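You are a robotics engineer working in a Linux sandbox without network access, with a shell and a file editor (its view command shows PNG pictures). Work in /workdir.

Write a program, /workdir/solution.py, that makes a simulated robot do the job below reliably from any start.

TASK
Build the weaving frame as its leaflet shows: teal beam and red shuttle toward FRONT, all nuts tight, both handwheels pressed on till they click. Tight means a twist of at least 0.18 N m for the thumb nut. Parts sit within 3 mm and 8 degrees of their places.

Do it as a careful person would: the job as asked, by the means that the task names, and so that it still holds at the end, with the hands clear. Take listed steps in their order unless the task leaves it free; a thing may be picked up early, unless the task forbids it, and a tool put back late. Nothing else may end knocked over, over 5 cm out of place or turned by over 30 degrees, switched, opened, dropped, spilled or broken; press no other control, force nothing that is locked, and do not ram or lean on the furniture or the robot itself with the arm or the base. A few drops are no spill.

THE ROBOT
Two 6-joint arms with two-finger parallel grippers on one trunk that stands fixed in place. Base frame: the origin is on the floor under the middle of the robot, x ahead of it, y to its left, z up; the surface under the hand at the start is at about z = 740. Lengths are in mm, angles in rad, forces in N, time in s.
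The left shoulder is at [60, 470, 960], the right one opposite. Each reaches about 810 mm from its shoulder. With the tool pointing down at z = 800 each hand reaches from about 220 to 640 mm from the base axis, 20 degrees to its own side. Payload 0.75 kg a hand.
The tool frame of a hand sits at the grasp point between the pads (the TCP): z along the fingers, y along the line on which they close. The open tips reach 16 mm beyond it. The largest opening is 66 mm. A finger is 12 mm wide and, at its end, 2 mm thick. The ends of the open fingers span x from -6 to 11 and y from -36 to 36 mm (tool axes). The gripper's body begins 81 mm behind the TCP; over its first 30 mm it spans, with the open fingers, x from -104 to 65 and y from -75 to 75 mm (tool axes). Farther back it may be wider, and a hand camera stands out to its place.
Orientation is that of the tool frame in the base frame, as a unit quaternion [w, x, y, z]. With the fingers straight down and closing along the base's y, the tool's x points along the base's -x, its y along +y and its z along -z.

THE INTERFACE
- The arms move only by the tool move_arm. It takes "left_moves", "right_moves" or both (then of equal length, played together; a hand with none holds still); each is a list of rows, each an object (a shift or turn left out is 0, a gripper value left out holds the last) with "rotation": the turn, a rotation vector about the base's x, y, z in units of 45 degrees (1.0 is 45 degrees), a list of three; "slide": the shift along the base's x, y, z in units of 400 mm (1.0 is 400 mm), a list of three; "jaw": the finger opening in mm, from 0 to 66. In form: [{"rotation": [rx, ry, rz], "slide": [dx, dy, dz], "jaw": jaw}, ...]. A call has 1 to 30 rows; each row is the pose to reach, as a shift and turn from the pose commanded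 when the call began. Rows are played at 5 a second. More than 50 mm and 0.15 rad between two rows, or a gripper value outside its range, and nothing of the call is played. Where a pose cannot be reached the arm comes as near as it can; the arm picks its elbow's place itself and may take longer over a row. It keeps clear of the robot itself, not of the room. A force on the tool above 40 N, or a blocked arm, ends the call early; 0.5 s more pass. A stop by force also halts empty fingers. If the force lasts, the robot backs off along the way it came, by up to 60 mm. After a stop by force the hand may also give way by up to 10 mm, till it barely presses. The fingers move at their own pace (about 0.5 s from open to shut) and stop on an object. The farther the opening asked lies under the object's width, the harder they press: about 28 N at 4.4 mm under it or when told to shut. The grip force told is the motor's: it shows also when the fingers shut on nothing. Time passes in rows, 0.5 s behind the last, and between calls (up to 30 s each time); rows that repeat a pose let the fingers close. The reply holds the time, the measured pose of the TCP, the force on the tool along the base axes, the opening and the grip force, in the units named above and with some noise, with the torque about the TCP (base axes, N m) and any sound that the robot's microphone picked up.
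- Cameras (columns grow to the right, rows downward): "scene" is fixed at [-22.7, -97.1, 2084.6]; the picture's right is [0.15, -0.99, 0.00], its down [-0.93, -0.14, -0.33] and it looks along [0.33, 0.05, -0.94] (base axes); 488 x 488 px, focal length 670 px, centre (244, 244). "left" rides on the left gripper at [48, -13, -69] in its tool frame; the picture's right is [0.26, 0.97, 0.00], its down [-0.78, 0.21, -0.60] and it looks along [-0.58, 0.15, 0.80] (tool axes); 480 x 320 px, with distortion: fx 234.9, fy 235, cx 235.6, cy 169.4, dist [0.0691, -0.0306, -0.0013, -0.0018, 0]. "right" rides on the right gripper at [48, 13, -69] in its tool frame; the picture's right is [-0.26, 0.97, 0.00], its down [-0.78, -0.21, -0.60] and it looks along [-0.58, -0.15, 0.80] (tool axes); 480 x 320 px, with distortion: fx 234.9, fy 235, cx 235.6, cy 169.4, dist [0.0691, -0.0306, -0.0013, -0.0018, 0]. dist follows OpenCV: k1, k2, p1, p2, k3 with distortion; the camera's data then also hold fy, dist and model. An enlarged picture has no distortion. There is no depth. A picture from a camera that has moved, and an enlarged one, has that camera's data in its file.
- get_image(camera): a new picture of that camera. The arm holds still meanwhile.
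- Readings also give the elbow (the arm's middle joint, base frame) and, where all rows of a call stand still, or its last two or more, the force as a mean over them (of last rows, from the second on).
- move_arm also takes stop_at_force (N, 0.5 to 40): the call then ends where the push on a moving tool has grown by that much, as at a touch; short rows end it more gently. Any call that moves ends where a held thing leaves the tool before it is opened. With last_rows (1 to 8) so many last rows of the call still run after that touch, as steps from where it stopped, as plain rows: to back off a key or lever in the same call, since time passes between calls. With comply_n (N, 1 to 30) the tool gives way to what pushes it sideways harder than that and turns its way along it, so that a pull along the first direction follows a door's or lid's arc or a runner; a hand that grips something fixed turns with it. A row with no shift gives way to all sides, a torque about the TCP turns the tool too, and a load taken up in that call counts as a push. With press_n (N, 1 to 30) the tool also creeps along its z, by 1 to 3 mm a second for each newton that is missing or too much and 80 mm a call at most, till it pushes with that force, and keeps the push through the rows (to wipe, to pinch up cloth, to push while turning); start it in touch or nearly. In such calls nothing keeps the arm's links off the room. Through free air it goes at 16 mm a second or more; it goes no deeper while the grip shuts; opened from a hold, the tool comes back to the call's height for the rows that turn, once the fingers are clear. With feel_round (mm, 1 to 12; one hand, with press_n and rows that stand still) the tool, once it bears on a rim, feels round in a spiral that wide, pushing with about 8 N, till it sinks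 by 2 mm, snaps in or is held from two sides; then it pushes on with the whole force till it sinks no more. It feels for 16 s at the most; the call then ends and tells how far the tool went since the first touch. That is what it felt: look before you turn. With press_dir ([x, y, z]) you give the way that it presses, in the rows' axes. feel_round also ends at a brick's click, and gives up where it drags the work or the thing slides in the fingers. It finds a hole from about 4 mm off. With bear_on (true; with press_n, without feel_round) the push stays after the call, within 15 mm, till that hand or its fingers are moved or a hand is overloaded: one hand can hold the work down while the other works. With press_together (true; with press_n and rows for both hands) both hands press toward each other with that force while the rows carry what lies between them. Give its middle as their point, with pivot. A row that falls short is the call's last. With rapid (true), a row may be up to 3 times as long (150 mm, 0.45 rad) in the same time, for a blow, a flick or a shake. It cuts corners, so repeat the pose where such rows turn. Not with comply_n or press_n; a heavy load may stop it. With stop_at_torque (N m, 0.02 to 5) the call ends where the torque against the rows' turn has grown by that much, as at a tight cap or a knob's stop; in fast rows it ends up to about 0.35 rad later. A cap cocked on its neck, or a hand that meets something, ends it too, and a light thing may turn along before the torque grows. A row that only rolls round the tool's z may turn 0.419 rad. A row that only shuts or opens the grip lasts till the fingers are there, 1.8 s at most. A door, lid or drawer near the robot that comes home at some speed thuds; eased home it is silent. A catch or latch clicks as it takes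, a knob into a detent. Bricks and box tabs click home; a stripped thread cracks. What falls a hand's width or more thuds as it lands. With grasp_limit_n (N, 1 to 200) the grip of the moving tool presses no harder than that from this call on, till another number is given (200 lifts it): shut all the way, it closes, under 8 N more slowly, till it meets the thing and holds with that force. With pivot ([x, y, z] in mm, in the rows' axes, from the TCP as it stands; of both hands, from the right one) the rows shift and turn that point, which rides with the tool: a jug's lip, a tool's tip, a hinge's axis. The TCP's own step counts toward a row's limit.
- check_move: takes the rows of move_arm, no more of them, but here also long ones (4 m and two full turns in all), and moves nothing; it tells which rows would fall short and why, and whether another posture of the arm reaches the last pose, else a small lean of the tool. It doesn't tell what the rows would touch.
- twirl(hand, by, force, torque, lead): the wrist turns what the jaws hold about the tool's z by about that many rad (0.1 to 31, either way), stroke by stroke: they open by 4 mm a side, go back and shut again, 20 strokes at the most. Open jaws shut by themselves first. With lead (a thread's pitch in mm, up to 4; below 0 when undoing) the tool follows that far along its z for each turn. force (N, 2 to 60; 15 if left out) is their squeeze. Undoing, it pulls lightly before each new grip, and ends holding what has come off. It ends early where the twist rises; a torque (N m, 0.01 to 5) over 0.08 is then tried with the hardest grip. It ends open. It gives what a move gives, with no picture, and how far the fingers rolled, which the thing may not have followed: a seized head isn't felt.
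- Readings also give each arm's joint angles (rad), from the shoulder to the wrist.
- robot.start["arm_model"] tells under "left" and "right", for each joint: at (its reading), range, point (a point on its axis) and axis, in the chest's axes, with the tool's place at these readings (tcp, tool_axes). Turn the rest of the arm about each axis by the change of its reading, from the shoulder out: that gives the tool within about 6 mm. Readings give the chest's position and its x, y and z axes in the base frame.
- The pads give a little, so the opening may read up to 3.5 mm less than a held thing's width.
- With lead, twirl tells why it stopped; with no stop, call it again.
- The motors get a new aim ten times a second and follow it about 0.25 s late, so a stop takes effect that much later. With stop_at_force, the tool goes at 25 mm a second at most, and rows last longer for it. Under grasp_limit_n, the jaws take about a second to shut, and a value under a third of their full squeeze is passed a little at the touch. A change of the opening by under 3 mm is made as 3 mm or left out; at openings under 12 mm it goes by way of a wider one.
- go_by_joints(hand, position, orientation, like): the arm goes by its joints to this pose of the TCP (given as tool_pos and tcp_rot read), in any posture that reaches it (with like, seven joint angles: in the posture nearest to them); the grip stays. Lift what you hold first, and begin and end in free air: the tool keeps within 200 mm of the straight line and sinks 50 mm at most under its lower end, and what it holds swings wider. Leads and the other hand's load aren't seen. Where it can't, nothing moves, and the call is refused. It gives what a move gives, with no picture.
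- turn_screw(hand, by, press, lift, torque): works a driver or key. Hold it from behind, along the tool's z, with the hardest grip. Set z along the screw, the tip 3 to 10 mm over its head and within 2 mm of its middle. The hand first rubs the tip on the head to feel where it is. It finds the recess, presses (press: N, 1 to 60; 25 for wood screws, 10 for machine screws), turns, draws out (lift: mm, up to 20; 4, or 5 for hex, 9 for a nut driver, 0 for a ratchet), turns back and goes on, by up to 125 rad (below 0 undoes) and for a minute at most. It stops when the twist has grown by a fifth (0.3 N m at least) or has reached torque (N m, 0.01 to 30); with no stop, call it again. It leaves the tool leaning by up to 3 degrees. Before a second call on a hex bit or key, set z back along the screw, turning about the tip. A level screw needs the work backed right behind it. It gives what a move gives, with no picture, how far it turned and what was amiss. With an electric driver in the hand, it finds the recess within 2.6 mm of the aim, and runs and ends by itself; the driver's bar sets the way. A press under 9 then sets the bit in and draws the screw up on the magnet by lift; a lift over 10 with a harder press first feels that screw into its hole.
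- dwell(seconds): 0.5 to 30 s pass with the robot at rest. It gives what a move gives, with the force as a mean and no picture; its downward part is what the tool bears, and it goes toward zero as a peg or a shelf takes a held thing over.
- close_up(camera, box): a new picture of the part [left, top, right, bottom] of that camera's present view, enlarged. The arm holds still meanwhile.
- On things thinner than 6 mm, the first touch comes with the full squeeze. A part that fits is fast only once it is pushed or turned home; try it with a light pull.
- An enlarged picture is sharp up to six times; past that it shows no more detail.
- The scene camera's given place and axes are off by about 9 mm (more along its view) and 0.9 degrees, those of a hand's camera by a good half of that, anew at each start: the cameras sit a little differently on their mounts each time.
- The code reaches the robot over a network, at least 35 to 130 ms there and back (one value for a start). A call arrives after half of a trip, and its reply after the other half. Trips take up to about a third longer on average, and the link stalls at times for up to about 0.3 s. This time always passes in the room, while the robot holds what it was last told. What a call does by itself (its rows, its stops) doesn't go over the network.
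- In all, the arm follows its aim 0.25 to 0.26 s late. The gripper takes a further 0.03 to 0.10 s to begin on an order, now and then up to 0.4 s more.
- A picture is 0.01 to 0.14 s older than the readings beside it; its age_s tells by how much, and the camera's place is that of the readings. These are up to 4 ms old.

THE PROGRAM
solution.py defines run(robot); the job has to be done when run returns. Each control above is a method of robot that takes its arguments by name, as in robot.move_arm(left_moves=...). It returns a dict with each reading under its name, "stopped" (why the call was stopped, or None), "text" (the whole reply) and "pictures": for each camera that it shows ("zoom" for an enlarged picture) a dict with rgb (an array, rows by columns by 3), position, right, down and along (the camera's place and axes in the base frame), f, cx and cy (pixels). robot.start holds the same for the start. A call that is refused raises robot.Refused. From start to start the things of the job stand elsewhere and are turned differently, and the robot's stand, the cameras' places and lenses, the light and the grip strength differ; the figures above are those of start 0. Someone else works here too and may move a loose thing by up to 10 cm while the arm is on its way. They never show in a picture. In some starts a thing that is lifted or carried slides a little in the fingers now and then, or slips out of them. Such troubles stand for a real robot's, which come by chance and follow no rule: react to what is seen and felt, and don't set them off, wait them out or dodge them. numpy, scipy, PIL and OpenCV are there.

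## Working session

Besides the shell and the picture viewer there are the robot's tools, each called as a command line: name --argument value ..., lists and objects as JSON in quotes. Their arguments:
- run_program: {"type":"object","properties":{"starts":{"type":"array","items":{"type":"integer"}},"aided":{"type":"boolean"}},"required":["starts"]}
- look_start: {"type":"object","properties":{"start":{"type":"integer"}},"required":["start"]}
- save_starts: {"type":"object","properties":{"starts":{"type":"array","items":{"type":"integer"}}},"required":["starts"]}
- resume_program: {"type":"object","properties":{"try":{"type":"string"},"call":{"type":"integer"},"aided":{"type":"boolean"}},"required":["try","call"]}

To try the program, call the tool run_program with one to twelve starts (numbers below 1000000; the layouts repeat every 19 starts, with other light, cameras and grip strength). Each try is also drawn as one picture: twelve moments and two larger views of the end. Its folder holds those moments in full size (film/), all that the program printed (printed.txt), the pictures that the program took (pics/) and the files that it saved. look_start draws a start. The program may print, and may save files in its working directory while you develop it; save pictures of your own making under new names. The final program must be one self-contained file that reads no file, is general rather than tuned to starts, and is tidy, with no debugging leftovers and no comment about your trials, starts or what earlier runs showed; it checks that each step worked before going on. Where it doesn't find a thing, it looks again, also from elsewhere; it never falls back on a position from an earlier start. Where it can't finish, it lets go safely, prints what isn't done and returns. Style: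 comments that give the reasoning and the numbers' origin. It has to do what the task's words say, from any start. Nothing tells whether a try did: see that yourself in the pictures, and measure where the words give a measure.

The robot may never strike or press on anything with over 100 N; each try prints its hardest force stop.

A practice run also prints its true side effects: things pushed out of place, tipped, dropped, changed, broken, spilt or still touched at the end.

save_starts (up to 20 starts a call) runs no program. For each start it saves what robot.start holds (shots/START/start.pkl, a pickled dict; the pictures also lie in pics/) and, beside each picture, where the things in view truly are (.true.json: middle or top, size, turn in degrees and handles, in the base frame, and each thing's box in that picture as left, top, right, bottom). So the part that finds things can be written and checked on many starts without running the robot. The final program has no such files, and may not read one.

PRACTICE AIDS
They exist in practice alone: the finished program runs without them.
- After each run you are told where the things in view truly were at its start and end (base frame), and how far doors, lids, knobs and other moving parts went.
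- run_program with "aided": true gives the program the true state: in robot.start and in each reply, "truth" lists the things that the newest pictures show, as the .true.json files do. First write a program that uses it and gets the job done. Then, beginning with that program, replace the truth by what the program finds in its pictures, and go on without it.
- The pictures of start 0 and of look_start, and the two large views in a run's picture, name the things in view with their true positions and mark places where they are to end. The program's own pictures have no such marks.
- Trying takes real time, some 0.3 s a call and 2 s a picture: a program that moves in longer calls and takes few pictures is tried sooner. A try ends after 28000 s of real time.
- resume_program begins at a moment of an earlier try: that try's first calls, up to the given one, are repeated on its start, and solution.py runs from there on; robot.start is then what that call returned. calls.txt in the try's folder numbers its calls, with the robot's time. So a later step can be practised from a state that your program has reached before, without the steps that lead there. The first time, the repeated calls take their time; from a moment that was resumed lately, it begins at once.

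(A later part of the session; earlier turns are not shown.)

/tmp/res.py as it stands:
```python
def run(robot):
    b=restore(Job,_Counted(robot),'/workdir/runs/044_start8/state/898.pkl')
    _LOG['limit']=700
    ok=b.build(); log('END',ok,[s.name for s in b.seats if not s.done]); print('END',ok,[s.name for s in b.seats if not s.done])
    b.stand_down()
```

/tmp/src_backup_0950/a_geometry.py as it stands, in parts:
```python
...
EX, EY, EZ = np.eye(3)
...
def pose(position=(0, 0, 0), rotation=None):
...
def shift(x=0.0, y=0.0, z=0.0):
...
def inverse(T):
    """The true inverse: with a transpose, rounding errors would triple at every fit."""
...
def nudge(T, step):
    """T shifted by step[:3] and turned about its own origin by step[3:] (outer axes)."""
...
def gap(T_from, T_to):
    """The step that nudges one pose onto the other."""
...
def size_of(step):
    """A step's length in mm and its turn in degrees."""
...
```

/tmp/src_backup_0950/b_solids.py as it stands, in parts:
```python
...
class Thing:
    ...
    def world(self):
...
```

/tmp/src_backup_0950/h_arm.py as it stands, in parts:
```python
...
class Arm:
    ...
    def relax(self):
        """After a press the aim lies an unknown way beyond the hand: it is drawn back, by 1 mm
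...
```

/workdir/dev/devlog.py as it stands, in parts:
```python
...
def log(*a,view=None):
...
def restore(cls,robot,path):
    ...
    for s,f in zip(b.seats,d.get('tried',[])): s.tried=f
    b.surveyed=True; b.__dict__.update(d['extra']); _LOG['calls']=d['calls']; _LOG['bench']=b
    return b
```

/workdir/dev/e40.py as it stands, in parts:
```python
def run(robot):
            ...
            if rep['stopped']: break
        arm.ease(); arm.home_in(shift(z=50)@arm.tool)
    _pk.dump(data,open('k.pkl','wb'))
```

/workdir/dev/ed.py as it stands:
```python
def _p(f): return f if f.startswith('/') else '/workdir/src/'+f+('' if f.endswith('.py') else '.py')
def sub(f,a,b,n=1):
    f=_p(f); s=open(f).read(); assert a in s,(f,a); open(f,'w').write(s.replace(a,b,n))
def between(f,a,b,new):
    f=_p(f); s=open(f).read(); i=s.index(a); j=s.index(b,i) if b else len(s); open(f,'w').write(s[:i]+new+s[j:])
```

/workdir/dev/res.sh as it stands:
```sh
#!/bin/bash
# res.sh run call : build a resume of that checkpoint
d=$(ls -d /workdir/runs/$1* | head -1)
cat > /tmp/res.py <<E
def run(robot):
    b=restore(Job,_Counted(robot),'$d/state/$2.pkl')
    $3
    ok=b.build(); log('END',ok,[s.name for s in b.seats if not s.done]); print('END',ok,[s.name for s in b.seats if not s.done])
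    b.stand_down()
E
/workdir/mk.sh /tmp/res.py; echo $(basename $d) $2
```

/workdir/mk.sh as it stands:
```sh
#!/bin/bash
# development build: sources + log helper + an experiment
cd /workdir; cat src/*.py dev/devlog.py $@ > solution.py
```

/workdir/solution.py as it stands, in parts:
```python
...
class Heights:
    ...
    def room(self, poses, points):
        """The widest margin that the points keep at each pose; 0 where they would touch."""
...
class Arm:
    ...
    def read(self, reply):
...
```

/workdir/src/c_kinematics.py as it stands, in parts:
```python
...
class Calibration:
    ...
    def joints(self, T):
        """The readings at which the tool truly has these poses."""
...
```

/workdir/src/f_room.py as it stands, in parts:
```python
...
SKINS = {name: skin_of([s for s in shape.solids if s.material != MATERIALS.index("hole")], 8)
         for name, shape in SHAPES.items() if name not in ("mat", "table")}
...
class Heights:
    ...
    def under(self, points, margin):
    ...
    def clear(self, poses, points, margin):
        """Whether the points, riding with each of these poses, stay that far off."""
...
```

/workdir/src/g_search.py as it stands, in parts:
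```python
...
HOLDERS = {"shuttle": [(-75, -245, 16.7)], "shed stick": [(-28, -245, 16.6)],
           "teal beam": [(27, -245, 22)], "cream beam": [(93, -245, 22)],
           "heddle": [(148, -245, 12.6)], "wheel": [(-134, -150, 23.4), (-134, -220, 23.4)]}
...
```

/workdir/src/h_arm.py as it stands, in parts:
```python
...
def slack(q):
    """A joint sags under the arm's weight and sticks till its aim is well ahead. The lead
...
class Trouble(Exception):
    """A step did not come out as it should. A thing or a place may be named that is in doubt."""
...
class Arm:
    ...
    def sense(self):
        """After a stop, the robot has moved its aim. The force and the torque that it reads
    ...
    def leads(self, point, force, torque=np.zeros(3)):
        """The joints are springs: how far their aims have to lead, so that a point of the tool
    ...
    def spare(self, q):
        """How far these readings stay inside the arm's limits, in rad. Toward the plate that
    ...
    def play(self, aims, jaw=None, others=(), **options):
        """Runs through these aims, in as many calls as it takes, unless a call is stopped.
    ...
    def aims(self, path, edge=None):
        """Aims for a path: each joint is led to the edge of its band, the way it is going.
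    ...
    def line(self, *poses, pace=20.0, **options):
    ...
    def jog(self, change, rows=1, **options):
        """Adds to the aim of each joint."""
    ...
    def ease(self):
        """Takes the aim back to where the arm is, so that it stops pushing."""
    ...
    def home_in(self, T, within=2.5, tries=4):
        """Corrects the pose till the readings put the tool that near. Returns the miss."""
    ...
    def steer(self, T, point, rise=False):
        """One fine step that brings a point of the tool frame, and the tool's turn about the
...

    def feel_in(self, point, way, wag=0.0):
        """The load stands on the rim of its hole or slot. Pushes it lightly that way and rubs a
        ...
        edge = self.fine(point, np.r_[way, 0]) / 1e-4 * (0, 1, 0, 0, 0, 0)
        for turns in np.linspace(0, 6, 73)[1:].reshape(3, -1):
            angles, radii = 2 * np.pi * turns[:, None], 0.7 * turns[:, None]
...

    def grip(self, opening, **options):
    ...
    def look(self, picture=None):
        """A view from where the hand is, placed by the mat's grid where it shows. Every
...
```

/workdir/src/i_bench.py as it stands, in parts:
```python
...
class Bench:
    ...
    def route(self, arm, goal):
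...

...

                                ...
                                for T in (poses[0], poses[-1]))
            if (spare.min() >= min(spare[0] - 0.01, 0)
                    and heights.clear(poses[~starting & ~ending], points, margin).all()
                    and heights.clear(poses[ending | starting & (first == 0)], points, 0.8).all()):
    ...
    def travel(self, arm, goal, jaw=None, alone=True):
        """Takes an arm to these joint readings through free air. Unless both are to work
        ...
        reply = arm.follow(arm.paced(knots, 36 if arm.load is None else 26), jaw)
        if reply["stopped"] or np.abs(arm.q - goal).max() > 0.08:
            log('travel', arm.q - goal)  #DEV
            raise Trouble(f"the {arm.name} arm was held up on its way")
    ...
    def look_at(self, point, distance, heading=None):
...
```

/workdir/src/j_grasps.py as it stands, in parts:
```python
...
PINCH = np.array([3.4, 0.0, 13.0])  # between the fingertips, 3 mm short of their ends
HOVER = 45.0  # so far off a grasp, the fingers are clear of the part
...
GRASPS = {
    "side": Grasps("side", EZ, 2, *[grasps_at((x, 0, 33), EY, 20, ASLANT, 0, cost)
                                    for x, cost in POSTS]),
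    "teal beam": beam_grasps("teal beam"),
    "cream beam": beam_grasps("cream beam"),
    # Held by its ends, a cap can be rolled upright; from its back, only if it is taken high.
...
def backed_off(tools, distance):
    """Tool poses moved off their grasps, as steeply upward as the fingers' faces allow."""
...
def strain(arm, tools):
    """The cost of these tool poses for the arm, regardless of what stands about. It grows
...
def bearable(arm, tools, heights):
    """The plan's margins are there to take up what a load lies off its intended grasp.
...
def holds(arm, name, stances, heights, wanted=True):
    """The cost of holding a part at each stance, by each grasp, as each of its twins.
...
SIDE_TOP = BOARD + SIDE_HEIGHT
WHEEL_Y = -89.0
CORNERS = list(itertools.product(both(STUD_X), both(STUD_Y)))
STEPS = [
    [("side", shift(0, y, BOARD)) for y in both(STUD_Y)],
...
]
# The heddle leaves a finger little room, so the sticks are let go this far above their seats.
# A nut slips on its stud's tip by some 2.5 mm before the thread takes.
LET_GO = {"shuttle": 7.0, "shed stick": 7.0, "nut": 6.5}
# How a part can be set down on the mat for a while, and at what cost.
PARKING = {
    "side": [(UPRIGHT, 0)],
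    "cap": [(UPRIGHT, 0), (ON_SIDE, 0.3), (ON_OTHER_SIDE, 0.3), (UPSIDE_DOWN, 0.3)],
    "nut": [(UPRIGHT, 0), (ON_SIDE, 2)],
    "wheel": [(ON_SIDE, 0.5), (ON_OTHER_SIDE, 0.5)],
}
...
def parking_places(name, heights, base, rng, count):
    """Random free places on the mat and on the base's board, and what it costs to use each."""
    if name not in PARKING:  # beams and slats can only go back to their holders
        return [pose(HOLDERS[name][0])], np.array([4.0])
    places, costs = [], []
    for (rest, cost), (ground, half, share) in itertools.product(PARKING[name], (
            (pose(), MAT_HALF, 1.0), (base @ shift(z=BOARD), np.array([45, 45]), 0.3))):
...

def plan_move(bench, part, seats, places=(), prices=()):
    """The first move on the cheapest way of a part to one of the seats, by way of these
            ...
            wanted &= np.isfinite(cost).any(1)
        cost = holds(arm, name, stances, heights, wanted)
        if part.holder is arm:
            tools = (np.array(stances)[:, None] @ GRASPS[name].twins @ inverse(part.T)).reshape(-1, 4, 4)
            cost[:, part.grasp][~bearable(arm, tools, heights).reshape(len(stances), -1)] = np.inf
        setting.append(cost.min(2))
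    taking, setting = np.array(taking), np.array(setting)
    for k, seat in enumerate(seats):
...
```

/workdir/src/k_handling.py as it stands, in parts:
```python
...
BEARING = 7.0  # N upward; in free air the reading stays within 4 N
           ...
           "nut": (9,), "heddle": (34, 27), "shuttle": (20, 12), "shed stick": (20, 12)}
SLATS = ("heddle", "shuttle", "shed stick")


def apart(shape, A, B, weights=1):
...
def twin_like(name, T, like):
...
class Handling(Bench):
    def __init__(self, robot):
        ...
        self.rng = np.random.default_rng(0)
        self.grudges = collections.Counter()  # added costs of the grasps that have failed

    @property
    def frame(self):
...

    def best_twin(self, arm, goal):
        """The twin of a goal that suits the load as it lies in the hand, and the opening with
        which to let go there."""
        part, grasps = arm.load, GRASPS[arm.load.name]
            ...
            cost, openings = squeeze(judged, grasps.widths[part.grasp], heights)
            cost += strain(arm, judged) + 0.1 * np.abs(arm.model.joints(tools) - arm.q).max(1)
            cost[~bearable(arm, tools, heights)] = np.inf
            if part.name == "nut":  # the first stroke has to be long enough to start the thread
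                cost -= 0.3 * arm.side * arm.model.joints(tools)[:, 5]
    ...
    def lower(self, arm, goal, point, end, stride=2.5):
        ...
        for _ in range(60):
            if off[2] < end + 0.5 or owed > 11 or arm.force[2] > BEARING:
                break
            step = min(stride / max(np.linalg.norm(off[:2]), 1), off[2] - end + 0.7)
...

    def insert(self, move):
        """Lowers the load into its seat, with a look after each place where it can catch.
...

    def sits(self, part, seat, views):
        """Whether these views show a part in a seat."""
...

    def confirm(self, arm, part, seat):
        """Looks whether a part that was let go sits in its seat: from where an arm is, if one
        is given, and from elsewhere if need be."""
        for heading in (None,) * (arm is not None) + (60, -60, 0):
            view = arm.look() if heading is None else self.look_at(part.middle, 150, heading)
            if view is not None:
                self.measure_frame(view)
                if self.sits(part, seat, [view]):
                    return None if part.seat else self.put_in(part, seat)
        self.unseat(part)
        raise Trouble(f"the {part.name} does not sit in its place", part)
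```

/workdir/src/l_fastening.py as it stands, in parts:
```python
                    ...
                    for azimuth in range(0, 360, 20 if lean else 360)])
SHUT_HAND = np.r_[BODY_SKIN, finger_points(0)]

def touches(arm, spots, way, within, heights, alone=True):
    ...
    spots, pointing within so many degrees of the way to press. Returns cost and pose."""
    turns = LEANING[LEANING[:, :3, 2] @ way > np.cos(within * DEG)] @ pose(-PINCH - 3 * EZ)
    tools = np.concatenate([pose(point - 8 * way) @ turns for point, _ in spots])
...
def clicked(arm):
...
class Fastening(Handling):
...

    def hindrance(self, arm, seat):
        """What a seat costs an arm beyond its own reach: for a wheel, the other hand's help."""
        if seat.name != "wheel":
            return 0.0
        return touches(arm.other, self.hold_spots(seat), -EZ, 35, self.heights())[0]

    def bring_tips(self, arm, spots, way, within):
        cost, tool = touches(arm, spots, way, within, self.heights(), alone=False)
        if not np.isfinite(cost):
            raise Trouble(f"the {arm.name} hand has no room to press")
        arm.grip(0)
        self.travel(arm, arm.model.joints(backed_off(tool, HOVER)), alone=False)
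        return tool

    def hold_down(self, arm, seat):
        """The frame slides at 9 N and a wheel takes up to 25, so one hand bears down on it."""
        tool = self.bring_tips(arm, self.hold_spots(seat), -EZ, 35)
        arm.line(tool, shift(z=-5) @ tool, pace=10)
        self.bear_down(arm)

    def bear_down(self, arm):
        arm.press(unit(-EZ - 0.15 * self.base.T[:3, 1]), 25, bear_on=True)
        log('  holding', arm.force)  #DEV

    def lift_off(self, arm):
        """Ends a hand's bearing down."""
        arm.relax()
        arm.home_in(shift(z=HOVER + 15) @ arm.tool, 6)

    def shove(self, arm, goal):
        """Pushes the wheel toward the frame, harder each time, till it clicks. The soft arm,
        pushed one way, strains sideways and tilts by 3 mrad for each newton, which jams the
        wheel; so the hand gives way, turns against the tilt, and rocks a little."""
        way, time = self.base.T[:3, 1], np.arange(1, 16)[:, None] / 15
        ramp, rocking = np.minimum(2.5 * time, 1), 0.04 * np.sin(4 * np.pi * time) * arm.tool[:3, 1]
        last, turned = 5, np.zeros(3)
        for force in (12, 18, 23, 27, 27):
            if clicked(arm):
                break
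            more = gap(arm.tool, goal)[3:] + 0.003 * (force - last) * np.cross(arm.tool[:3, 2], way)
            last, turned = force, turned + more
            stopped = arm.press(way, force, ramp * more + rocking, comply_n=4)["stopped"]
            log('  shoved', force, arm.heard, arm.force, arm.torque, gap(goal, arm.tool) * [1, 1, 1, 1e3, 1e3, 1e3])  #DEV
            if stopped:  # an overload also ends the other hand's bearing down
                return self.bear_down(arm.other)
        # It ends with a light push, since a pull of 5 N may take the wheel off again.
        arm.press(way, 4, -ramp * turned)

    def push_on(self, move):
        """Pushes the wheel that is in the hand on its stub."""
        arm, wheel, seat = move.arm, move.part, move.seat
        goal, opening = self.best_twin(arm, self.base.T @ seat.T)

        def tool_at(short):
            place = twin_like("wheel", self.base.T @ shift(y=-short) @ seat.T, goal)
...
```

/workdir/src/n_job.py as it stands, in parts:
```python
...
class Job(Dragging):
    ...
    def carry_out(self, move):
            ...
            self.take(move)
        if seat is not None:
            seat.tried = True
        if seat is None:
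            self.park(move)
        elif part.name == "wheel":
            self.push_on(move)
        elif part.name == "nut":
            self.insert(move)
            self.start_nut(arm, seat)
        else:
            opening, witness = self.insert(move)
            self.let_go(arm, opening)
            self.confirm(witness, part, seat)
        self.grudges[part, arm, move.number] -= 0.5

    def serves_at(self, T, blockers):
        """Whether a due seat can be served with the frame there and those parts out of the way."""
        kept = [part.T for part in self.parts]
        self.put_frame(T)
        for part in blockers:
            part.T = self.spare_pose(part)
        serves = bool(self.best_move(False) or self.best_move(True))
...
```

```bash
cd /workdir; sed -n 1,182p src/g_search.py
```

```text
# ======================================================================================
# Searching the pictures for a part: its colour tells where to try, its edges decide.
# ======================================================================================

UPRIGHT, ON_SIDE, ON_OTHER_SIDE, UPSIDE_DOWN = (spin(EX, a * np.pi / 2) for a in (0, 1, -1, 2))
FLAT_DOWN = [UPRIGHT, spin(EY, np.pi / 2), spin(EY, -np.pi / 2)]
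# For each kind: how many there are, the colour to look for, and the ways it can lie.
KINDS = {
    "base": (1, "board", [UPRIGHT]),
    "side": (2, "wood", [UPRIGHT, ON_SIDE]),
    "teal beam": (1, "teal", [UPRIGHT]),
    "cream beam": (1, "cream", [UPRIGHT]),
    "heddle": (1, "wood", FLAT_DOWN[:2]),
    "shuttle": (1, "red", FLAT_DOWN[:2]),
    "shed stick": (1, "walnut", FLAT_DOWN[:2]),
    "wheel": (2, "black", [UPRIGHT, ON_SIDE, ON_OTHER_SIDE]),
    "nut": (4, "brass", [UPRIGHT, UPSIDE_DOWN, ON_SIDE]),
    "cap": (4, "walnut", [UPRIGHT, ON_SIDE, ON_OTHER_SIDE, UPSIDE_DOWN]),
}
# The places that the mat's rack and cradles have for parts; they are tried first.
HOLDERS = {"shuttle": [(-75, -245, 16.7)], "shed stick": [(-28, -245, 16.6)],
           "teal beam": [(27, -245, 22)], "cream beam": [(93, -245, 22)],
           "heddle": [(148, -245, 12.6)], "wheel": [(-134, -150, 23.4), (-134, -220, 23.4)]}
HALF_TURN = spin(EZ, np.pi)
MAT_TOP = Shape([box(both(MAT_HALF[0] - 6), both(MAT_HALF[1] - 6), (-1, 0), "mat")])


def doubt_of(across, up, tilt, yaw):
    """A pose's covariance from its spreads in mm and degrees."""
    return np.diag(np.array([across, across, up, tilt * DEG, tilt * DEG, yaw * DEG]) ** 2)


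def covered(view, stage):
    """The pixels that these things take up, and a little more."""
    mask = np.zeros(view.rgb.shape[:2], np.uint8)
    for thing, T in stage:
        for solid in thing.shape.solids[thing.name in ("mat", "table"):]:
            corners = carry(T, solid.corners)
            if view.depth(corners).min() < 20:
                corners = carry(T, np.linspace(*solid.ends.swapaxes(0, 1), 30).reshape(-1, 3))
            corners = corners[view.depth(corners) >= 20]
            if len(corners):
                pixels = np.rint(view.project(corners)).astype(np.int32)
                cv2.fillConvexPoly(mask, cv2.convexHull(pixels), 1)
    return cv2.dilate(mask, np.ones((3, 3))) > 0


def looks_like(view, material):
    """For each pixel, from 0 to 1, whether it has that material's colour."""
    k = MATERIALS.index(material)
    rgb = cv2.GaussianBlur(view.rgb, (0, 0), 0.8)
    tone, table = chroma(rgb), CHROMAS[MATERIALS.index("table")]
    off = np.linalg.norm(tone - CHROMAS[k], axis=2) / TONE_SPREAD[k]
    if material == "walnut":  # the table is as dark where it is shaded, but yellower
        off += 6 * ((tone - CHROMAS[k]) @ unit(table - CHROMAS[k]) / 0.27 - 0.15).clip(0)
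    # Brightness counts against the mat's: shade takes much away, a gleam adds little.
    light = np.log(rgb.mean(2) + LOG_FLOOR) - BRIGHTNESS[k]
    if view.blue.mean() > 0.02:
        light -= np.log(np.median(rgb[view.blue].mean(1)) + LOG_FLOOR) - BRIGHTNESS[0]
    off = np.hypot(off, np.maximum(light - 0.25, -0.7 - light).clip(0) / 0.12)
    return (1 / (1 + (off / 2) ** 4) * ~view.blue).astype(np.float32)


def lay(name, T, heights):
    """The part at that place, tipped and lowered till it lies as low as it can."""
    shape = SHAPES[name]
    T, middle = T @ pose(shape.middle), shape.middle
    tips = np.arange(-27, 28, 3) * DEG if name == "cap" else [0]
    trials = np.array([nudge(T, np.r_[0, 0, 0, a, b, 0]) @ pose(-middle)
                       for a, b in itertools.product(tips, repeat=2)])
    points = SKINS[name] @ trials[:, :3, :3].swapaxes(1, 2) + trials[:, None, :3, 3]
    lifts = (heights.under(points, 0.0) - points[..., 2]).max(1)
    tipped = np.linalg.norm(gap(trials, T)[:, 3:], axis=1)
    best = np.argmin(lifts + 4 * tipped)
    return shift(z=lifts[best]) @ trials[best]


def likely_places(name, views, things, heights, count):
    """Poses at which the part would account for colour not accounted for."""
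    _, material, rests = KINDS[name]
    shape, cell = SHAPES[name], 3.0
    # The yellow cloth, off the mat's left end, would pass for brass.
    low, high = (-220.0, -400.0), (220.0, 400.0 if name == "nut" else 460.0)
    votes = []
    for view in views:
        taken = covered(view, view.stage(things))
        # Over the mat, anything that is not blue is worth a try.
        over_mat = covered(view, [(Thing("mat's top", MAT_TOP), pose())]) & ~view.blue
        vote = np.maximum(2 * looks_like(view, material) - 1, 1.4 * over_mat - 1)
        votes.append(np.dstack([vote * ~taken, ~taken]))
    coloured = np.concatenate([s.corners for s in shape.solids
                               if s.material == MATERIALS.index(material)])
    places = []
    for rest, ground in itertools.product(rests, (4, TABLE_Z + 2) if name == "cap" else (2,)):
        corners = carry(rest, coloured - shape.middle)
        level = (corners[:, 2].max() + corners[:, 2].min()) / 2 - carry(
            rest, shape.corners - shape.middle)[:, 2].min()
        total = 0
        for view, vote in zip(views, votes):
            laid, seen = from_above(view, level + ground, low, high, cell, vote.astype(np.float32))
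            total = total + laid * seen[..., None]
        evidence = (total[..., 0] / (total[..., 1] + 0.7)).astype(np.float32)
        size = int(np.abs(corners).max() * 1.5 / cell) + 5
        scores, yaws = [], np.arange(0, 180, np.clip(400 / shape.radius, 4, 15)) * DEG
        for yaw in yaws:
            inside = np.zeros((2 * size + 1,) * 2, np.uint8)
            cells = carry(spin(EZ, yaw), corners)[:, 1::-1] / cell + size
            cv2.fillConvexPoly(inside, cv2.convexHull(np.rint(cells).astype(np.int32)), 1)
            around = cv2.dilate(inside, np.ones((9, 9))) - cv2.dilate(inside, np.ones((3, 3)))
            kernel = inside / inside.sum() - 0.5 * around / around.sum()
            scores.append(cv2.filter2D(evidence, -1, kernel.astype(np.float32)))
        best, yaw_at = np.max(scores, 0), yaws[np.argmax(scores, 0)]
        for _ in range(count):
            i, j = np.unravel_index(best.argmax(), best.shape)
            if best[i, j] < 0.3:
                break
            for half in (pose(), HALF_TURN):
                T = flat(*(low + cell * np.array([i, j])), 0, yaw_at[i, j]) @ half @ rest
                places.append(lay(name, T @ pose(-shape.middle), heights))
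            cv2.circle(best, (int(j), int(i)), int(min(shape.radius, 35) / cell), -9, -1)
    return places


def best_views(thing, T, views, things, count):
    """The views that show most of a thing at that pose, the nearer the better."""
    points = carry(T, SKINS[thing.name][::1 + len(SKINS[thing.name]) // 60])
    worth = np.zeros(len(views))
    for k, view in enumerate(views):
        depth = view.depth(points)
        inside = view.holds(view.project(points), 3) & (depth > 20)
        if inside.any():
            stage = [(t, P) for t, P in view.stage(things) if t is not thing]
            met = cast(stage, view.T[:3, 3], view.rays(view.project(points[inside])))[0]
            worth[k] = (met > depth[inside] - 3).sum() / len(points) / np.median(depth[inside])
    return [views[k] for k in np.argsort(-worth)[:count] if worth[k] > 0.25 * worth.max()]


def try_at(thing, T, views, things, rough=1.0, riders=()):
    """Fits a part from a rough pose, with the (thing, pose on it) pairs that ride on it.
    Returns how well the edges show, and the pose."""
    views = best_views(thing, T, views, things, 4)
    if not views:
        return 0.0, T
    loose = thing.name == "cap"
    spread = doubt_of(5 * rough, 4 if loose else 1.5, 12 if loose else 1.5, 8 * rough)
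    turns = np.linspace(-1, 1, 7) * rough * 8 / thing.shape.radius
    middle = carry(T, thing.shape.middle) - T[:3, 3]
    search = np.array([np.r_[(x, y, 0) - np.cross(EZ * yaw, middle), 0, 0, yaw] for x, y, yaw in
                       itertools.product(*[np.linspace(-8, 8, 9) * rough] * 2, turns)])
    group, poses = zip((thing, T), *[(rider, T @ on) for rider, on in riders])
    poses, _, merit = fit(group, views, things, spread, (10 * rough, 4.0, 2.5, 1.5), poses, search)
    return merit, poses[0]


ENOUGH = 0.5  # the agreement from which a part counts as seen; wrong poses reach about 0.4


def search(missing, haunts, views, things, stand):
    """Gives poses to as many of these parts, all of one kind, as the views show."""
    name, found = missing[0].name, []
    probe = Thing(name, SHAPES[name])
    for rough in (0, 1, 2):
        known = [t for t in things if t not in missing] + found
        if rough:
            heights = Heights(stand, [(t.shape, t.T) for t in known if t.holder is None])
            places = likely_places(name, views, known, heights, len(missing) - len(found) + rough)
        else:
            places = haunts
        tries = [try_at(probe, T, views, known, max(rough, 1)) for T in places]
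        # A second go, from where the first ended, catches parts that were only half met.
        tries += [try_at(probe, T, views, known) for merit, T in tries if 0.3 < merit < 0.75]
        for merit, probe.T in sorted(tries, key=lambda pair: -pair[0]):
            free = all(np.linalg.norm(probe.middle - t.middle) > 15 for t in known + found
                       if t.name not in ("mat", "table", "base"))
            if merit > ENOUGH and free and len(found) < len(missing):
                found.append(missing[len(found)])
                found[-1].T = probe.T
                found[-1].merit = merit  #DEV
        if len(found) == len(missing):
            break
    return found
```

```bash
cd /workdir/dev; cat > /tmp/x.py <<'E'
from ed import *
sub('h_arm','def feel_in(self, point, way, wag=0.0):','def feel_in(self, point, way, wag=0.0, calls=3):')
sub('h_arm','.reshape(3, -1):','.reshape(3, -1)[:calls]:')
sub('k_handling','''            if off[2] < end + 0.5 or owed > 11 or arm.force[2] > BEARING:
''','''            if off[2] < end + 0.5 or arm.force[2] > BEARING or owed > (11 if arm.force[2] > 3 else 20):
''')
sub('k_handling','''    def best_twin(self, arm, goal):
        """The twin of a goal that suits the load as it lies in the hand, and the opening with
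        which to let go there."""''','''    def best_twin(self, arm, goal, back=np.zeros(3)):
        """The twin of a goal that suits the load as it lies in the hand, and the opening with
        which to let go there. The load comes from so far back."""''')
sub('k_handling','''            cost += strain(arm, judged) + 0.1 * np.abs(arm.model.joints(tools) - arm.q).max(1)
            cost[~bearable(arm, tools, heights)] = np.inf
''','''            cost += np.maximum(strain(arm, judged), strain(arm, pose(back) @ judged))
            cost += 0.1 * np.abs(arm.model.joints(tools) - arm.q).max(1)
            cost[~(bearable(arm, tools, heights) & bearable(arm, pose(back) @ tools, heights))] = np.inf
''')
between('k_handling','    def insert(self, move):','    def sits(self','''    def guided(self, part, goal):
        """Past a catch the frame itself guides a part, and knows better than the cameras. The
        goal, moved to where the part is in the ways that are settled."""
        off, axes = gap(goal, part.world), self.base.T[:3, :3]
        passed = [catch > off[2] + 2.5 for catch in CATCHES[part.name]]
        settled = (passed[-1] or passed[0] and part.name == "cap", passed[0], 0)
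        aside = axes @ (np.clip(off[:3] @ axes, -4, 4) * settled)
        return nudge(goal, np.r_[aside, 0, 0, np.clip(off[5], -0.05, 0.05) * passed[-1]])

    def sink(self, arm, goal, depth):
        """Lowers the load to a height over its goal, feeling for the way where it catches.
        Returns whether it got there. The hand's height tells, however the load has swung."""
        part = arm.load
        for _ in range(4):
            height = self.lower(arm, self.guided(part, goal), np.zeros(3), depth, 2.0)
            if height < max(depth + 1.5, 2.5):
                return True
            # A nut sinks too little to be felt, and what is jammed only needs a small shake.
            if part.name == "nut" or not arm.feel_in(part.T[:3, 3], -EZ, 1 / max(part.shape.radius, 45),
                                                     1 if height < CATCHES[part.name][-1] - 12 else 3):
                break
        return False

    def insert(self, move):
        """Lowers the load into its seat, with a look after each place where it can catch.
        Returns the opening with which to let go, and the arm that has the better view."""
        arm, part, seat = move.arm, move.part, move.seat
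        catches, floor = CATCHES[part.name], LET_GO["nut"] * (part.name == "nut")
        goal, opening = self.best_twin(arm, self.base.T @ seat.last_held)
        place = shift(z=-LET_GO.get(part.name, 0)) @ inverse(self.base.T) @ goal
        over = shift(z=catches[0] + 20) @ place @ inverse(part.T)
        self.travel(arm, arm.model.joints(self.base.T @ over))
        watched, stalled, failures = False, False, 0
        for peck in range(24):
            if not watched and (failures == 3 or peck == 0 and part.name in SLATS):
                watched = self.watch(arm, self.base.T @ place)
            # The hand and its load may hide nearly all of the frame.
            shows = self.measure_both(arm, watched)
            if not shows and peck == 0:
                self.find_frame(arm)
                self.travel(arm, arm.model.joints(self.base.T @ over))
                watched = watched and self.watch(arm, self.base.T @ place)
                shows = self.measure_both(arm, watched)
            if not shows and watched:
                raise Trouble("the frame is not where it was", self.base)
            goal = twin_like(part.name, self.base.T @ place, part.world)
            goal = nudge(goal, _LOG.get('inject', np.zeros(6)))  #DEV
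            height = part.world[2, 3] - goal[2, 3]
            tilted = apart(part.shape, part.world, shift(z=height) @ self.guided(part, goal)) > 3
            log('  peck', peck, 'height', height, tilted, gap(part.world, goal) * [1, 1, 1, 1e3, 1e3, 1e3])  #DEV
            if part.name == "nut" and height < floor + 1.5 and not tilted:
                return opening, arm
            if peck == 0 or tilted or stalled:
                failures += peck > 0
                if failures > 8:
                    break
                # What the cameras cannot tell is found by trying to the side, spread evenly.
                aside = 0.6 * np.sqrt(failures) * np.exp(2.4j * failures)
                goal = shift(aside.real, aside.imag) @ goal
                if not bearable(arm, np.array([shift(z=floor) @ goal @ inverse(part.T)]), self.heights())[0]:
                    raise Trouble(f"the {part.name} has turned too far in the fingers")
                height = catches[0] + 7
                self.hover(arm, goal, height)
            depth = max([catch - 4.5 for catch in catches if catch < height + 2.5], default=0)
            if depth == 0 and height > 10:
                arm.line(shift(z=4) @ self.guided(part, goal) @ inverse(part.T), pace=8)
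            # A long part that keeps catching with one end is put in by feel alone.
            if depth < floor + 3 or failures > 1 and part.name in SLATS + BEAMS:
                depth = floor
            stalled = not self.sink(arm, goal, depth)
            # A side that binds on its studs would take the frame up with it; let go, it drops.
            binds = part.name == "side" and part.world[2, 3] - goal[2, 3] < catches[0] - 12
            if depth == 0 and (binds or not stalled):
                return opening, arm.other if watched else arm
        raise Trouble(f"the {part.name} does not go in", part)

''')
sub('k_handling','''SLATS = ("heddle", "shuttle", "shed stick")
''','''SLATS, BEAMS = ("heddle", "shuttle", "shed stick"), ("teal beam", "cream beam")
''')
between('k_handling','    def confirm(self',None,'''    def confirm(self, arm, part, seat):
        """Looks whether a part that was let go sits in its seat: from where an arm is, if one
        is given, and from elsewhere if need be."""
        for k, heading in enumerate((None,) * (arm is not None) + (60, -60, 0)):
            if k == 1:  # the frame itself may have been moved
                self.find_frame()
            view = arm.look() if heading is None else self.look_at(part.middle, 150, heading)
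            if view is not None:
                self.measure_frame(view)
                if self.sits(part, seat, [view]):
                    return None if part.seat else self.put_in(part, seat)
        self.unseat(part)
        raise Trouble(f"the {part.name} does not sit in its place", part)
''')
sub('j_grasps','''# The heddle leaves a finger little room, so the sticks are let go this far above their seats.
# A nut slips on its stud's tip by some 2.5 mm before the thread takes.
''','''# How far above their seats parts are planned to be let go. A nut slips on its stud's tip by
# some 2.5 mm before the thread takes. The sticks are put right down, but there a finger that
# opens leans on the heddle, which the plan would not allow.
''')
sub('j_grasps','''WHEEL_Y = -89.0
''','''WHEEL_Y = -89.0
APPROACH = 24.0  # a wheel starts so far short of its seat; its bore meets the stub at 12.5
''')
sub('j_grasps','''        cost = holds(arm, name, stances, heights, wanted)
        if part.holder is arm:
            tools = (np.array(stances)[:, None] @ GRASPS[name].twins @ inverse(part.T)).reshape(-1, 4, 4)
            cost[:, part.grasp][~bearable(arm, tools, heights).reshape(len(stances), -1)] = np.inf
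        setting.append(cost.min(2))
''','''        cost = holds_as_it_lies(arm, part, stances, heights, wanted)
        if name == "wheel" and seats:
            before = [bench.base.T @ shift(y=-APPROACH) @ seat.T for seat in seats]
            cost[:len(seats)] = np.maximum(
                cost[:len(seats)], holds_as_it_lies(arm, part, before, heights, wanted[:len(seats)]))
        setting.append(cost.min(2))
''')
sub('j_grasps','''def plan_move(''','''def holds_as_it_lies(arm, part, stances, heights, wanted):
    """As holds, but a part that is in that hand counts as it truly lies there."""
    cost = holds(arm, part.name, stances, heights, wanted)
    if part.holder is arm:
        tools = (np.array(stances)[:, None] @ GRASPS[part.name].twins @ inverse(part.T)).reshape(-1, 4, 4)
        cost[:, part.grasp][~bearable(arm, tools, heights).reshape(len(stances), -1)] = np.inf
    return cost


def plan_move(''')
sub('j_grasps','''    if name not in PARKING:  # beams and slats can only go back to their holders
        return [pose(HOLDERS[name][0])], np.array([4.0])
    places, costs = [], []
    for (rest, cost), (ground, half, share) in itertools.product(PARKING[name], (''','''    # Beams and slats can only go back to their holders; a wheel may, if a cradle is empty.
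    places = [pose(place) for place in HOLDERS.get(name, ())
              if name != "wheel" or heights.under(np.array([place]), 1.0)[0] < 20]
    costs = [1.0 if name == "wheel" else 4.0] * len(places)
    for (rest, cost), (ground, half, share) in itertools.product(PARKING.get(name, ()), (''')
sub('i_bench','''            if (spare.min() >= min(spare[0] - 0.01, 0)
''','''            if (spare.min() >= min(spare[0] - 0.01, max(spare[-1], -0.04) - 0.01, 0)
''')
sub('i_bench','''        if reply["stopped"] or np.abs(arm.q - goal).max() > 0.08:
''','''        far, turned = size_of(gap(arm.tool, arm.model.tool(goal)))
        if reply["stopped"] or far > 20 or turned > 6:
''')

between('l_fastening','    def hindrance(self',"    def bring_tips",'''    def hindrance(self, arm, seat):
        """What a seat costs an arm beyond its own reach: its failures with the frame standing
        as it does, and for a wheel the room before the stub and the other hand's help."""
        failures = sum(balk[:2] == (arm, seat) and apart(self.base.shape, balk[2], self.base.T) < 15
                       for balk in self.balks)
        cost = 0.7 * failures if failures < 3 else np.inf
        if seat.name != "wheel":
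            return cost
        heights = self.heights([part for part in self.loose if part.name == "wheel" and self.at_seat(part, seat)])
        if not heights.clear(np.array([self.base.T @ shift(y=-APPROACH) @ seat.T]), SKINS["wheel"], 3.5)[0]:
            return np.inf
        return cost + touches(arm.other, self.hold_spots(seat), -EZ, 35, heights)[0]

''')
between('l_fastening','    def bring_tips',None,'''    def hold_down(self, arm, seat):
        """The frame slides at 9 N and a wheel takes up to 25, so one hand bears down on it."""
        cost, tool = touches(arm, self.hold_spots(seat), -EZ, 35, self.heights(), alone=False)
        if not np.isfinite(cost):
            raise Trouble(f"the {arm.name} hand has no room to hold the frame")
        arm.grip(0)
        self.travel(arm, arm.model.joints(backed_off(tool, HOVER)), alone=False)
        arm.line(tool, shift(z=-8) @ tool, pace=10)
        arm.jog(arm.q + slack(arm.q)[0] + arm.leads(TIPS, -HOLD * EZ) - arm.aim, 6)
        log('  holding', arm.force, gap(tool, arm.tool) * [1, 1, 1, 1e3, 1e3, 1e3])  #DEV

    def shove(self, arm, goal):
        """Pushes the wheel toward the frame, harder each time, till it clicks. It is rocked, so
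        that it does not jam, and the hand that holds the frame takes up half of the push."""
        wheel, other, way = arm.load, arm.other, self.base.T[:3, 1]
        time, holding, last = np.arange(1, 17)[:, None] / 16, other.aim, 0.0
        rocking = np.sin(np.pi * time) * (np.sin(4 * np.pi * time) * self.base.T[:3, 0]
                                          + np.cos(4 * np.pi * time) * EZ)
        for force in (12, 18, 23, 27, 30, 1):
            short = gap(wheel.world, goal)[:3] @ way
            if force > 1 and (clicked(arm) or short < -6):  # beyond its seat, the frame is sliding
                continue
            anchor = pose(wheel.world[:3, 3] + way * max(short, 0), goal[:3, :3])
            poses = np.array([nudge(anchor, np.r_[0, 0, 0, 0.035 * (force > 1) * rock]) for rock in rocking])
            path = arm.model.joints(inverse(arm.bias) @ poses @ inverse(wheel.T))
            forces = (last + (force - last) * np.minimum(2.5 * time, 1)) * way
            last = force
            stopped = arm.play(arm.aims(path, np.zeros(6))[0] + arm.leads(wheel.T[:3, 3], forces),
                               others=holding + other.leads(TIPS, -0.45 * forces))["stopped"]
            log('  shoved', force, arm.heard, arm.force, other.force, gap(goal, wheel.world) * [1, 1, 1, 1e3, 1e3, 1e3])  #DEV
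            if stopped:
                arm.ease()
                other.ease()
                break

    def push_on(self, move):
        """Pushes the wheel that is in the hand on its stub."""
        arm, wheel, seat = move.arm, move.part, move.seat
        goal, opening = self.best_twin(arm, self.base.T @ seat.T, -APPROACH * self.base.T[:3, 1])

        def short_by(distance):
            return twin_like("wheel", self.base.T @ shift(y=-distance) @ seat.T, goal)

        def off():
            return (inverse(self.base.T @ seat.T) @ wheel.world)[:3, 3]

        if not self.at_seat(wheel, seat):
            self.travel(arm, arm.model.joints(short_by(APPROACH) @ inverse(wheel.T)))
        self.hold_down(arm.other, seat)
        for _ in range(4):
            arm.home_in(pose(self.base.T[:3, 1] * (-22 - off()[1])) @ arm.tool, 4)
            view, arm.heard = arm.look(), []
            self.measure_load(arm, [view])
            if not self.measure_frame(view):
                log('  frame unseen')  #DEV
            arm.home_in(short_by(16.5) @ inverse(wheel.T), 2, 3)
            for _ in range(14):
                # It is led on in small steps, and only while it is in line with the stub.
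                aside = np.linalg.norm(off()[::2])
                if off()[1] > -8.5 or off()[1] > -14.5 and _ > 7:
                    break
                arm.steer(short_by(-off()[1] - 2.5 * (aside < 1)) @ inverse(wheel.T), wheel.T[:3, 3], rise=True)
            log('  touched', off(), arm.force)  #DEV
            if off()[1] > -8.5 or arm.feel_in(wheel.T[:3, 3], self.base.T[:3, 1]):
                self.shove(arm, short_by(0))
            log('  pushed', arm.heard, off(), arm.force)  #DEV
            if clicked(arm) or off()[1] > 6:
                break
        if not clicked(arm):
            arm.home_in(pose(self.base.T[:3, 1] * -30) @ arm.tool, 4)
            raise Trouble("the wheel does not click on its stub")
        self.let_go(arm, opening + 6)
        if clicked(arm):
            self.put_in(wheel, seat)
        arm.other.ease()
        arm.other.home_in(shift(z=HOVER + 15) @ arm.other.tool, 6)
        if not seat.done:
            raise Trouble("the wheel came off again", wheel)
        self.confirm(arm, wheel, seat)
''')
sub('l_fastening','''SHUT_HAND = ''','''HOLD = 24.0  # N; with the push that it takes up, it stays well under the robot's stop at 40
TIPS = PINCH + 3 * EZ
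SHUT_HAND = ''')
sub('l_fastening','pose(-PINCH - 3 * EZ)','pose(-TIPS)')
sub('k_handling','''        self.grudges = collections.Counter()  # added costs of the grasps that have failed
''','''        self.grudges = collections.Counter()  # added costs of the grasps that have failed
        self.balks = []  # the arm, the seat and the frame's pose wherever a part did not go in
''')
between('n_job','        if seat is not None:\n            seat.tried','    def serves_at','''        if seat is None:
            self.park(move)
        else:
            seat.tried = True
            self.balks.append((arm, seat, self.base.T))
            self.fit_in(move)
            self.balks.pop()
        self.grudges[part, arm, move.number] -= 0.5

    def fit_in(self, move):
        if move.part.name == "wheel":
            return self.push_on(move)
        opening, witness = self.insert(move)
        if move.part.name == "nut":
            return self.start_nut(move.arm, move.seat)
        self.let_go(move.arm, opening)
        self.confirm(witness, move.part, move.seat)

''')
sub('n_job','''        arm.ease()
        arm.relax()
''','''        arm.ease()
        if np.linalg.norm(arm.force) > 8:
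            arm.sense()
            arm.ease()
''')
E
PYTHONPATH=. python /tmp/x.py; cd ..; sed -n 1,105p src/f_room.py; ls runs/049_start39/state runs/049_start53/state | tr '\n' ' '
```

```text
# ======================================================================================
# Keeping clear: a height map of all that stands about, and points that outline a hand.
# ======================================================================================

def skin(solid, spacing):
    """Points all over a convex solid's edges and on lines between its corners."""
    corners = solid.corners
    pairs = solid.ends if len(corners) > 12 else itertools.combinations(corners, 2)
    points = np.concatenate([np.linspace(a, b, 2 + int(np.linalg.norm(b - a) / spacing))
                             for a, b in pairs])
    points = points[(points @ solid.normals.T - solid.offsets).max(1) > -0.5]
    _, first = np.unique(np.rint(points / (0.6 * spacing)), axis=0, return_index=True)
    return np.r_[corners, points[first]] if len(corners) <= 12 else points[first]


def skin_of(solids, spacing):
    return np.concatenate([skin(solid, spacing) for solid in solids])


# The gripper behind the fingers: rail and motor, an idle camera on a bracket, the camera in
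# use (13 mm to either side) and the wrist, in the tool frame.
BODY = Shape([box(both(32), both(75), (-112, -81), "finger"),
              box(both(32), both(40), (-205, -112), "finger"),
              box((-116, -32), both(24), (-145, -95), "finger"),
              box((32, 67), both(32), (-95, -66), "finger")])
BODY_SKIN = skin_of(BODY.solids, 16)
FINGER_SKIN = np.r_[skin(Solid(FINGER, "finger"), 5), skin(Solid(KNUCKLE, "finger"), 10),
                    skin(box(both(20), (4, 30), (-81, -56), "finger"), 14)]
SKINS = {name: skin_of([s for s in shape.solids if s.material != MATERIALS.index("hole")], 8)
         for name, shape in SHAPES.items() if name not in ("mat", "table")}


def finger_points(*openings):
    return np.concatenate([(FINGER_SKIN + (0, opening / 2, 0)) * (1, side, 1)
                           for opening in openings for side in (-1, 1)])


LEAFLET, PLATE_FRONT = 205.0, 182.0  # x on the mat, and ahead of the robot with 30 mm to spare
CUPBOARD = (-60.0, -470.0)  # the near corner of its tall part, with 30 mm to spare


class Heights:
    """The highest point of anything over each 1.5 mm cell, spread by a few margins."""

    CELL, LOW, SIZE = 1.5, np.array([-330.0, -540.0]), (500, 800)
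    MARGINS = (0.8, 2.0, 3.5, 6.0, 12.0)

    def __init__(self, stand, placed):
        """stand: the robot's pose. placed: (shape, pose) pairs."""
        x, y = np.meshgrid(*[low + np.arange(n) * self.CELL
                             for low, n in zip(self.LOW, self.SIZE)], indexing="ij")
        # The leaflet leans back from 30 mm behind the mat; a cloth lies off its left end.
        self.top = np.where(np.abs(y) < 235, np.clip(1.35 * (x - LEAFLET), TABLE_Z, 260), TABLE_Z)
        self.top = np.maximum(self.top, np.clip(y - 430, TABLE_Z, 45)).astype(np.float32)
        # A cupboard stands by the table's right end, and the arms' plate before its front.
        self.top[y < CUPBOARD[1]] = 60
        ahead = (x - stand[0, 3]) * stand[0, 0] + (y - stand[1, 3]) * stand[1, 0]
        self.top[(y < CUPBOARD[1]) & (x > CUPBOARD[0]) & (ahead > 335)] = 2000
        self.top[ahead < PLATE_FRONT] = 82
        for shape, T in placed:
            for solid in shape.solids:
                self._add(carry(T, solid.corners))
        self.spread = {}

    def _add(self, corners):
        cells = (corners[:, 1::-1] - self.LOW[::-1]) / self.CELL
        low = np.maximum(np.floor(cells.min(0)).astype(int) - 1, 0)
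        high = np.maximum(np.ceil(cells.max(0)).astype(int) + 2, 0)
        patch = self.top[low[1]:high[1], low[0]:high[0]]
        if patch.size:
            mask = np.zeros(patch.shape, np.uint8)
            hull = cv2.convexHull(np.rint((cells - low) * 16).astype(np.int32))
            cv2.fillConvexPoly(mask, hull, 1, cv2.LINE_8, 4)
            np.maximum(patch, corners[:, 2].max(), out=patch, where=mask > 0)

    def ceiling(self, margin):
        if margin not in self.spread:
            size = 2 * int(margin / self.CELL) + 1
            disc = cv2.getStructuringElement(cv2.MORPH_ELLIPSE, (size, size))
            self.spread[margin] = cv2.dilate(self.top, disc) + margin / 2
        return self.spread[margin]

    def under(self, points, margin):
        cells = np.rint((points[..., :2] - self.LOW) / self.CELL).astype(int)
        return self.ceiling(margin)[cells[..., 0].clip(0, self.SIZE[0] - 1),
                                    cells[..., 1].clip(0, self.SIZE[1] - 1)]

    def clear(self, poses, points, margin):
        """Whether the points, riding with each of these poses, stay that far off."""
        clear = np.ones(len(poses), bool)
        # Every fifth point weeds out most poses at a fifth of the cost.
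        for some in (points[::5], points):
            T = poses[clear]
            moved = some @ T[:, :3, :3].swapaxes(1, 2) + T[:, None, :3, 3]
            clear[clear] = (moved[..., 2] >= self.under(moved, margin)).all(1)
        return clear

    def room(self, poses, points):
        """The widest margin that the points keep at each pose; 0 where they would touch."""
        room, alive = np.zeros(len(poses)), np.arange(len(poses))
        for margin in self.MARGINS:
            alive = alive[self.clear(poses[alive], points, margin)]
            room[alive] = margin
        return room
runs/049_start39/state: 1016.pkl 106.pkl 1073.pkl 1081.pkl 1154.pkl 1162.pkl 1197.pkl 1214.pkl 123.pkl 1236.pkl 1246.pkl 1256.pkl 1266.pkl 1285.pkl 1307.pkl 157.pkl 234.pkl 272.pkl 279.pkl 289.pkl 321.pkl 371.pkl 412.pkl 44.pkl 451.pkl 474.pkl 494.pkl 512.pkl 515.pkl 521.pkl 55.pkl 563.pkl 566.pkl 578.pkl 604.pkl 61.pkl 662.pkl 687.pkl 755.pkl 774.pkl 798.pkl 866.pkl 89.pkl 894.pkl 918.pkl 922.pkl 930.pkl 952.pkl  runs/049_start53/state: 1010.pkl 1028.pkl 1055.pkl 1080.pkl 1131.pkl 1139.pkl 1146.pkl 1154.pkl 1183.pkl 1210.pkl 1265.pkl 1288.pkl 1332.pkl 134.pkl 1346.pkl 1365.pkl 1399.pkl 1414.pkl 1420.pkl 143.pkl 1479.pkl 151.pkl 1516.pkl 1725.pkl 1732.pkl 1739.pkl 1748.pkl 1760.pkl 185.pkl 1936.pkl 1943.pkl 2087.pkl 2115.pkl 219.pkl 238.pkl 255.pkl 271.pkl 279.pkl 285.pkl 315.pkl 372.pkl 409.pkl 46.pkl 50.pkl 529.pkl 546.pkl 553.pkl 559.pkl 59.pkl 599.pkl 629.pkl 671.pkl 699.pkl 746.pkl 768.pkl 833.pkl 856.pkl 918.pkl 941.pkl 
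```

```bash
cd /workdir/dev; cat > /tmp/x.py <<'E'
from ed import *
between('l_fastening','            for _ in range(14):','            log(\'  pushed\'','''            for _ in range(9):  # it is led on only while it is in line with the stub
                if off()[1] > -10.5:
                    break
                onward = 2.5 * (np.linalg.norm(off()[::2]) < 1)
                arm.steer(short_by(-off()[1] - onward) @ inverse(wheel.T), wheel.T[:3, 3], rise=True)
            log('  touched', off(), arm.force)  #DEV
            arm.feel_in(wheel.T[:3, 3], self.base.T[:3, 1])
            if off()[1] > -9:
                self.shove(arm, short_by(0))
''')
between('f_room','\n    def room(self',None,'')
sub('f_room','''    MARGINS = (0.8, 2.0, 3.5, 6.0, 12.0)
''','')
E
PYTHONPATH=. python /tmp/x.py; cd ..; grep -n "MARGINS\|\.room(" src/*.py dev/sim.py dev/diag.py; dev/res.sh 049_start39 1016 "_LOG['limit']=600"; python -c "import ast;ast.parse(open('solution.py').read())"
```

```text
049_start39 1016
```

resume_program --try "049_start39" --call 1016

```text
start 39: the program crashed; ended at 1493 s after 0 calls; force stops 0; side effects: none; picture: runs/052_start39/film.png
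truly, at the start (base frame, mm): frame base middle [534.0, -102.0, 790.0], turned 5.0 degrees; frame side middle [520.0, 75.0, 771.0], turned -91.0 degrees; frame side middle [520.0, 137.0, 771.0], turned -89.0 degrees; teal cloth beam middle [507.0, -332.0, 771.0], turned 0.0 degrees; cream warp beam middle [573.0, -332.0, 771.0], turned 0.0 degrees; bearing cap middle [380.0, 290.0, 754.0], turned 29.0 degrees; bearing cap middle [510.0, 196.0, 760.0], turned -24.0 degrees; bearing cap middle [585.0, 289.0, 751.0], turned 166.0 degrees; bearing cap middle [648.0, 196.0, 755.0], turned 75.0 degrees; heddle middle [628.0, -325.0, 796.0], turned -90.0 degrees; shed stick middle [452.0, -325.0, 773.0], turned -90.0 degrees; red stick shuttle middle [405.0, -325.0, 773.0], turned -90.0 degrees; handwheel middle [346.0, -230.0, 772.0], turned -161.0 degrees; handwheel middle [346.0, -300.0, 772.0], turned -161.0 degrees; thumb nut middle [355.0, 190.0, 757.0], turned -90.0 degrees; thumb nut middle [355.0, 128.0, 757.0], turned -90.0 degrees
truly, at the end (base frame, mm): frame base middle [407.0, -92.0, 790.0], turned -17.0 degrees; frame side middle [339.0, -73.0, 787.0], turned 163.0 degrees; frame side middle [475.0, -112.0, 787.0], turned 163.0 degrees; teal cloth beam middle [395.0, -157.0, 796.0], turned 74.0 degrees; cream warp beam middle [433.0, -31.0, 796.0], turned 74.0 degrees; bearing cap middle [317.0, -149.0, 813.0], turned 163.0 degrees; bearing cap middle [364.0, 4.0, 813.0], turned -15.0 degrees; bearing cap middle [499.0, -36.0, 813.0], turned -14.0 degrees; bearing cap middle [451.0, -189.0, 813.0], turned 163.0 degrees; heddle middle [628.0, -325.0, 796.0], turned -90.0 degrees; shed stick middle [452.0, -325.0, 773.0], turned -90.0 degrees; red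 stick shuttle middle [405.0, -325.0, 773.0], turned -90.0 degrees; handwheel middle [346.0, -230.0, 773.0], turned 3.0 degrees; handwheel middle [346.0, -300.0, 773.0], turned 2.0 degrees; thumb nut middle [368.0, 19.0, 830.0], turned 95.0 degrees; thumb nut middle [447.0, -204.0, 830.0], turned -169.0 degrees
Traceback (most recent call last):
  File "solution.py", line 3184, in run
    ok=b.build(); log('END',ok,[s.name for s in b.seats if not s.done]); print('END',ok,[s.name for s in b.seats if not s.done])
  File "solution.py", line 3101, in build
    self.advance()
    ~~~~~~~~~~~~^^
  File "solution.py", line 3013, in advance
    return self.carry_out(move) if move else self.make_way()
           ~~~~~~~~~~~~~~^^^^^^
  File "solution.py", line 2944, in carry_out
    self.take(move)
    ~~~~~~~~~^^^^^^
  File "solution.py", line 2176, in take
    self.travel(arm, arm.model.joints(backed_off(part.T @ move.grasp, HOVER)), opening)
    ~~~~~~~~~~~^^^^^^^^^^^^^^^^^^^^^^^^^^^^^^^^^^^^^^^^^^^^^^^^^^^^^^^^^^^^^^^^^^^^^^^^
  File "solution.py", line 1600, in travel
    reply = arm.follow(arm.paced(knots, 36 if arm.load is None else 26), jaw)
  File "solution.py", line 1388, in follow
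    reply = self.play(aims, jaw, **options)
  File "solution.py", line 1359, in play
    reply = self.note(self.robot.move_arm(**rows, **options))
                      ~~~~~~~~~~~~~~~~~~~^^^^^^^^^^^^^^^^^^^
  File "solution.py", line 3153, in f
    if _tm.time()-_T0>_LOG.get('limit',7000): log('OUT OF TIME'); raise RuntimeError('dev time limit')
                                                                  ^^^^^^^^^^^^^^^^^^^^^^^^^^^^^^^^^^^^
RuntimeError: dev time limit
```

```bash
cd /workdir; python - <<'E'
s=open('dev/devlog.py').read()
if "g['_T0']" not in s:
    s=s.replace("    b.surveyed=True; b.__dict__","    g['_T0']=_tm.time()\n    b.surveyed=True; b.__dict__")
    open('dev/devlog.py','w').write(s)
E
grep -n "_T0'" dev/devlog.py; cat runs/052_start39/log.txt | head; dev/res.sh 049_start39 1016 "_LOG['limit']=600"; grep -c feel_in solution.py
```

```text
43:    g['_T0']=_tm.time()
[1016 0s 2939] CHECKPOINT 1016
[1016 0s 2939] MOVE wheel right 3.55 to [-66. -89.] lean [ 0.    0.26 -0.97]
[1016 0s 2939] OUT OF TIME
049_start39 1016
3
```

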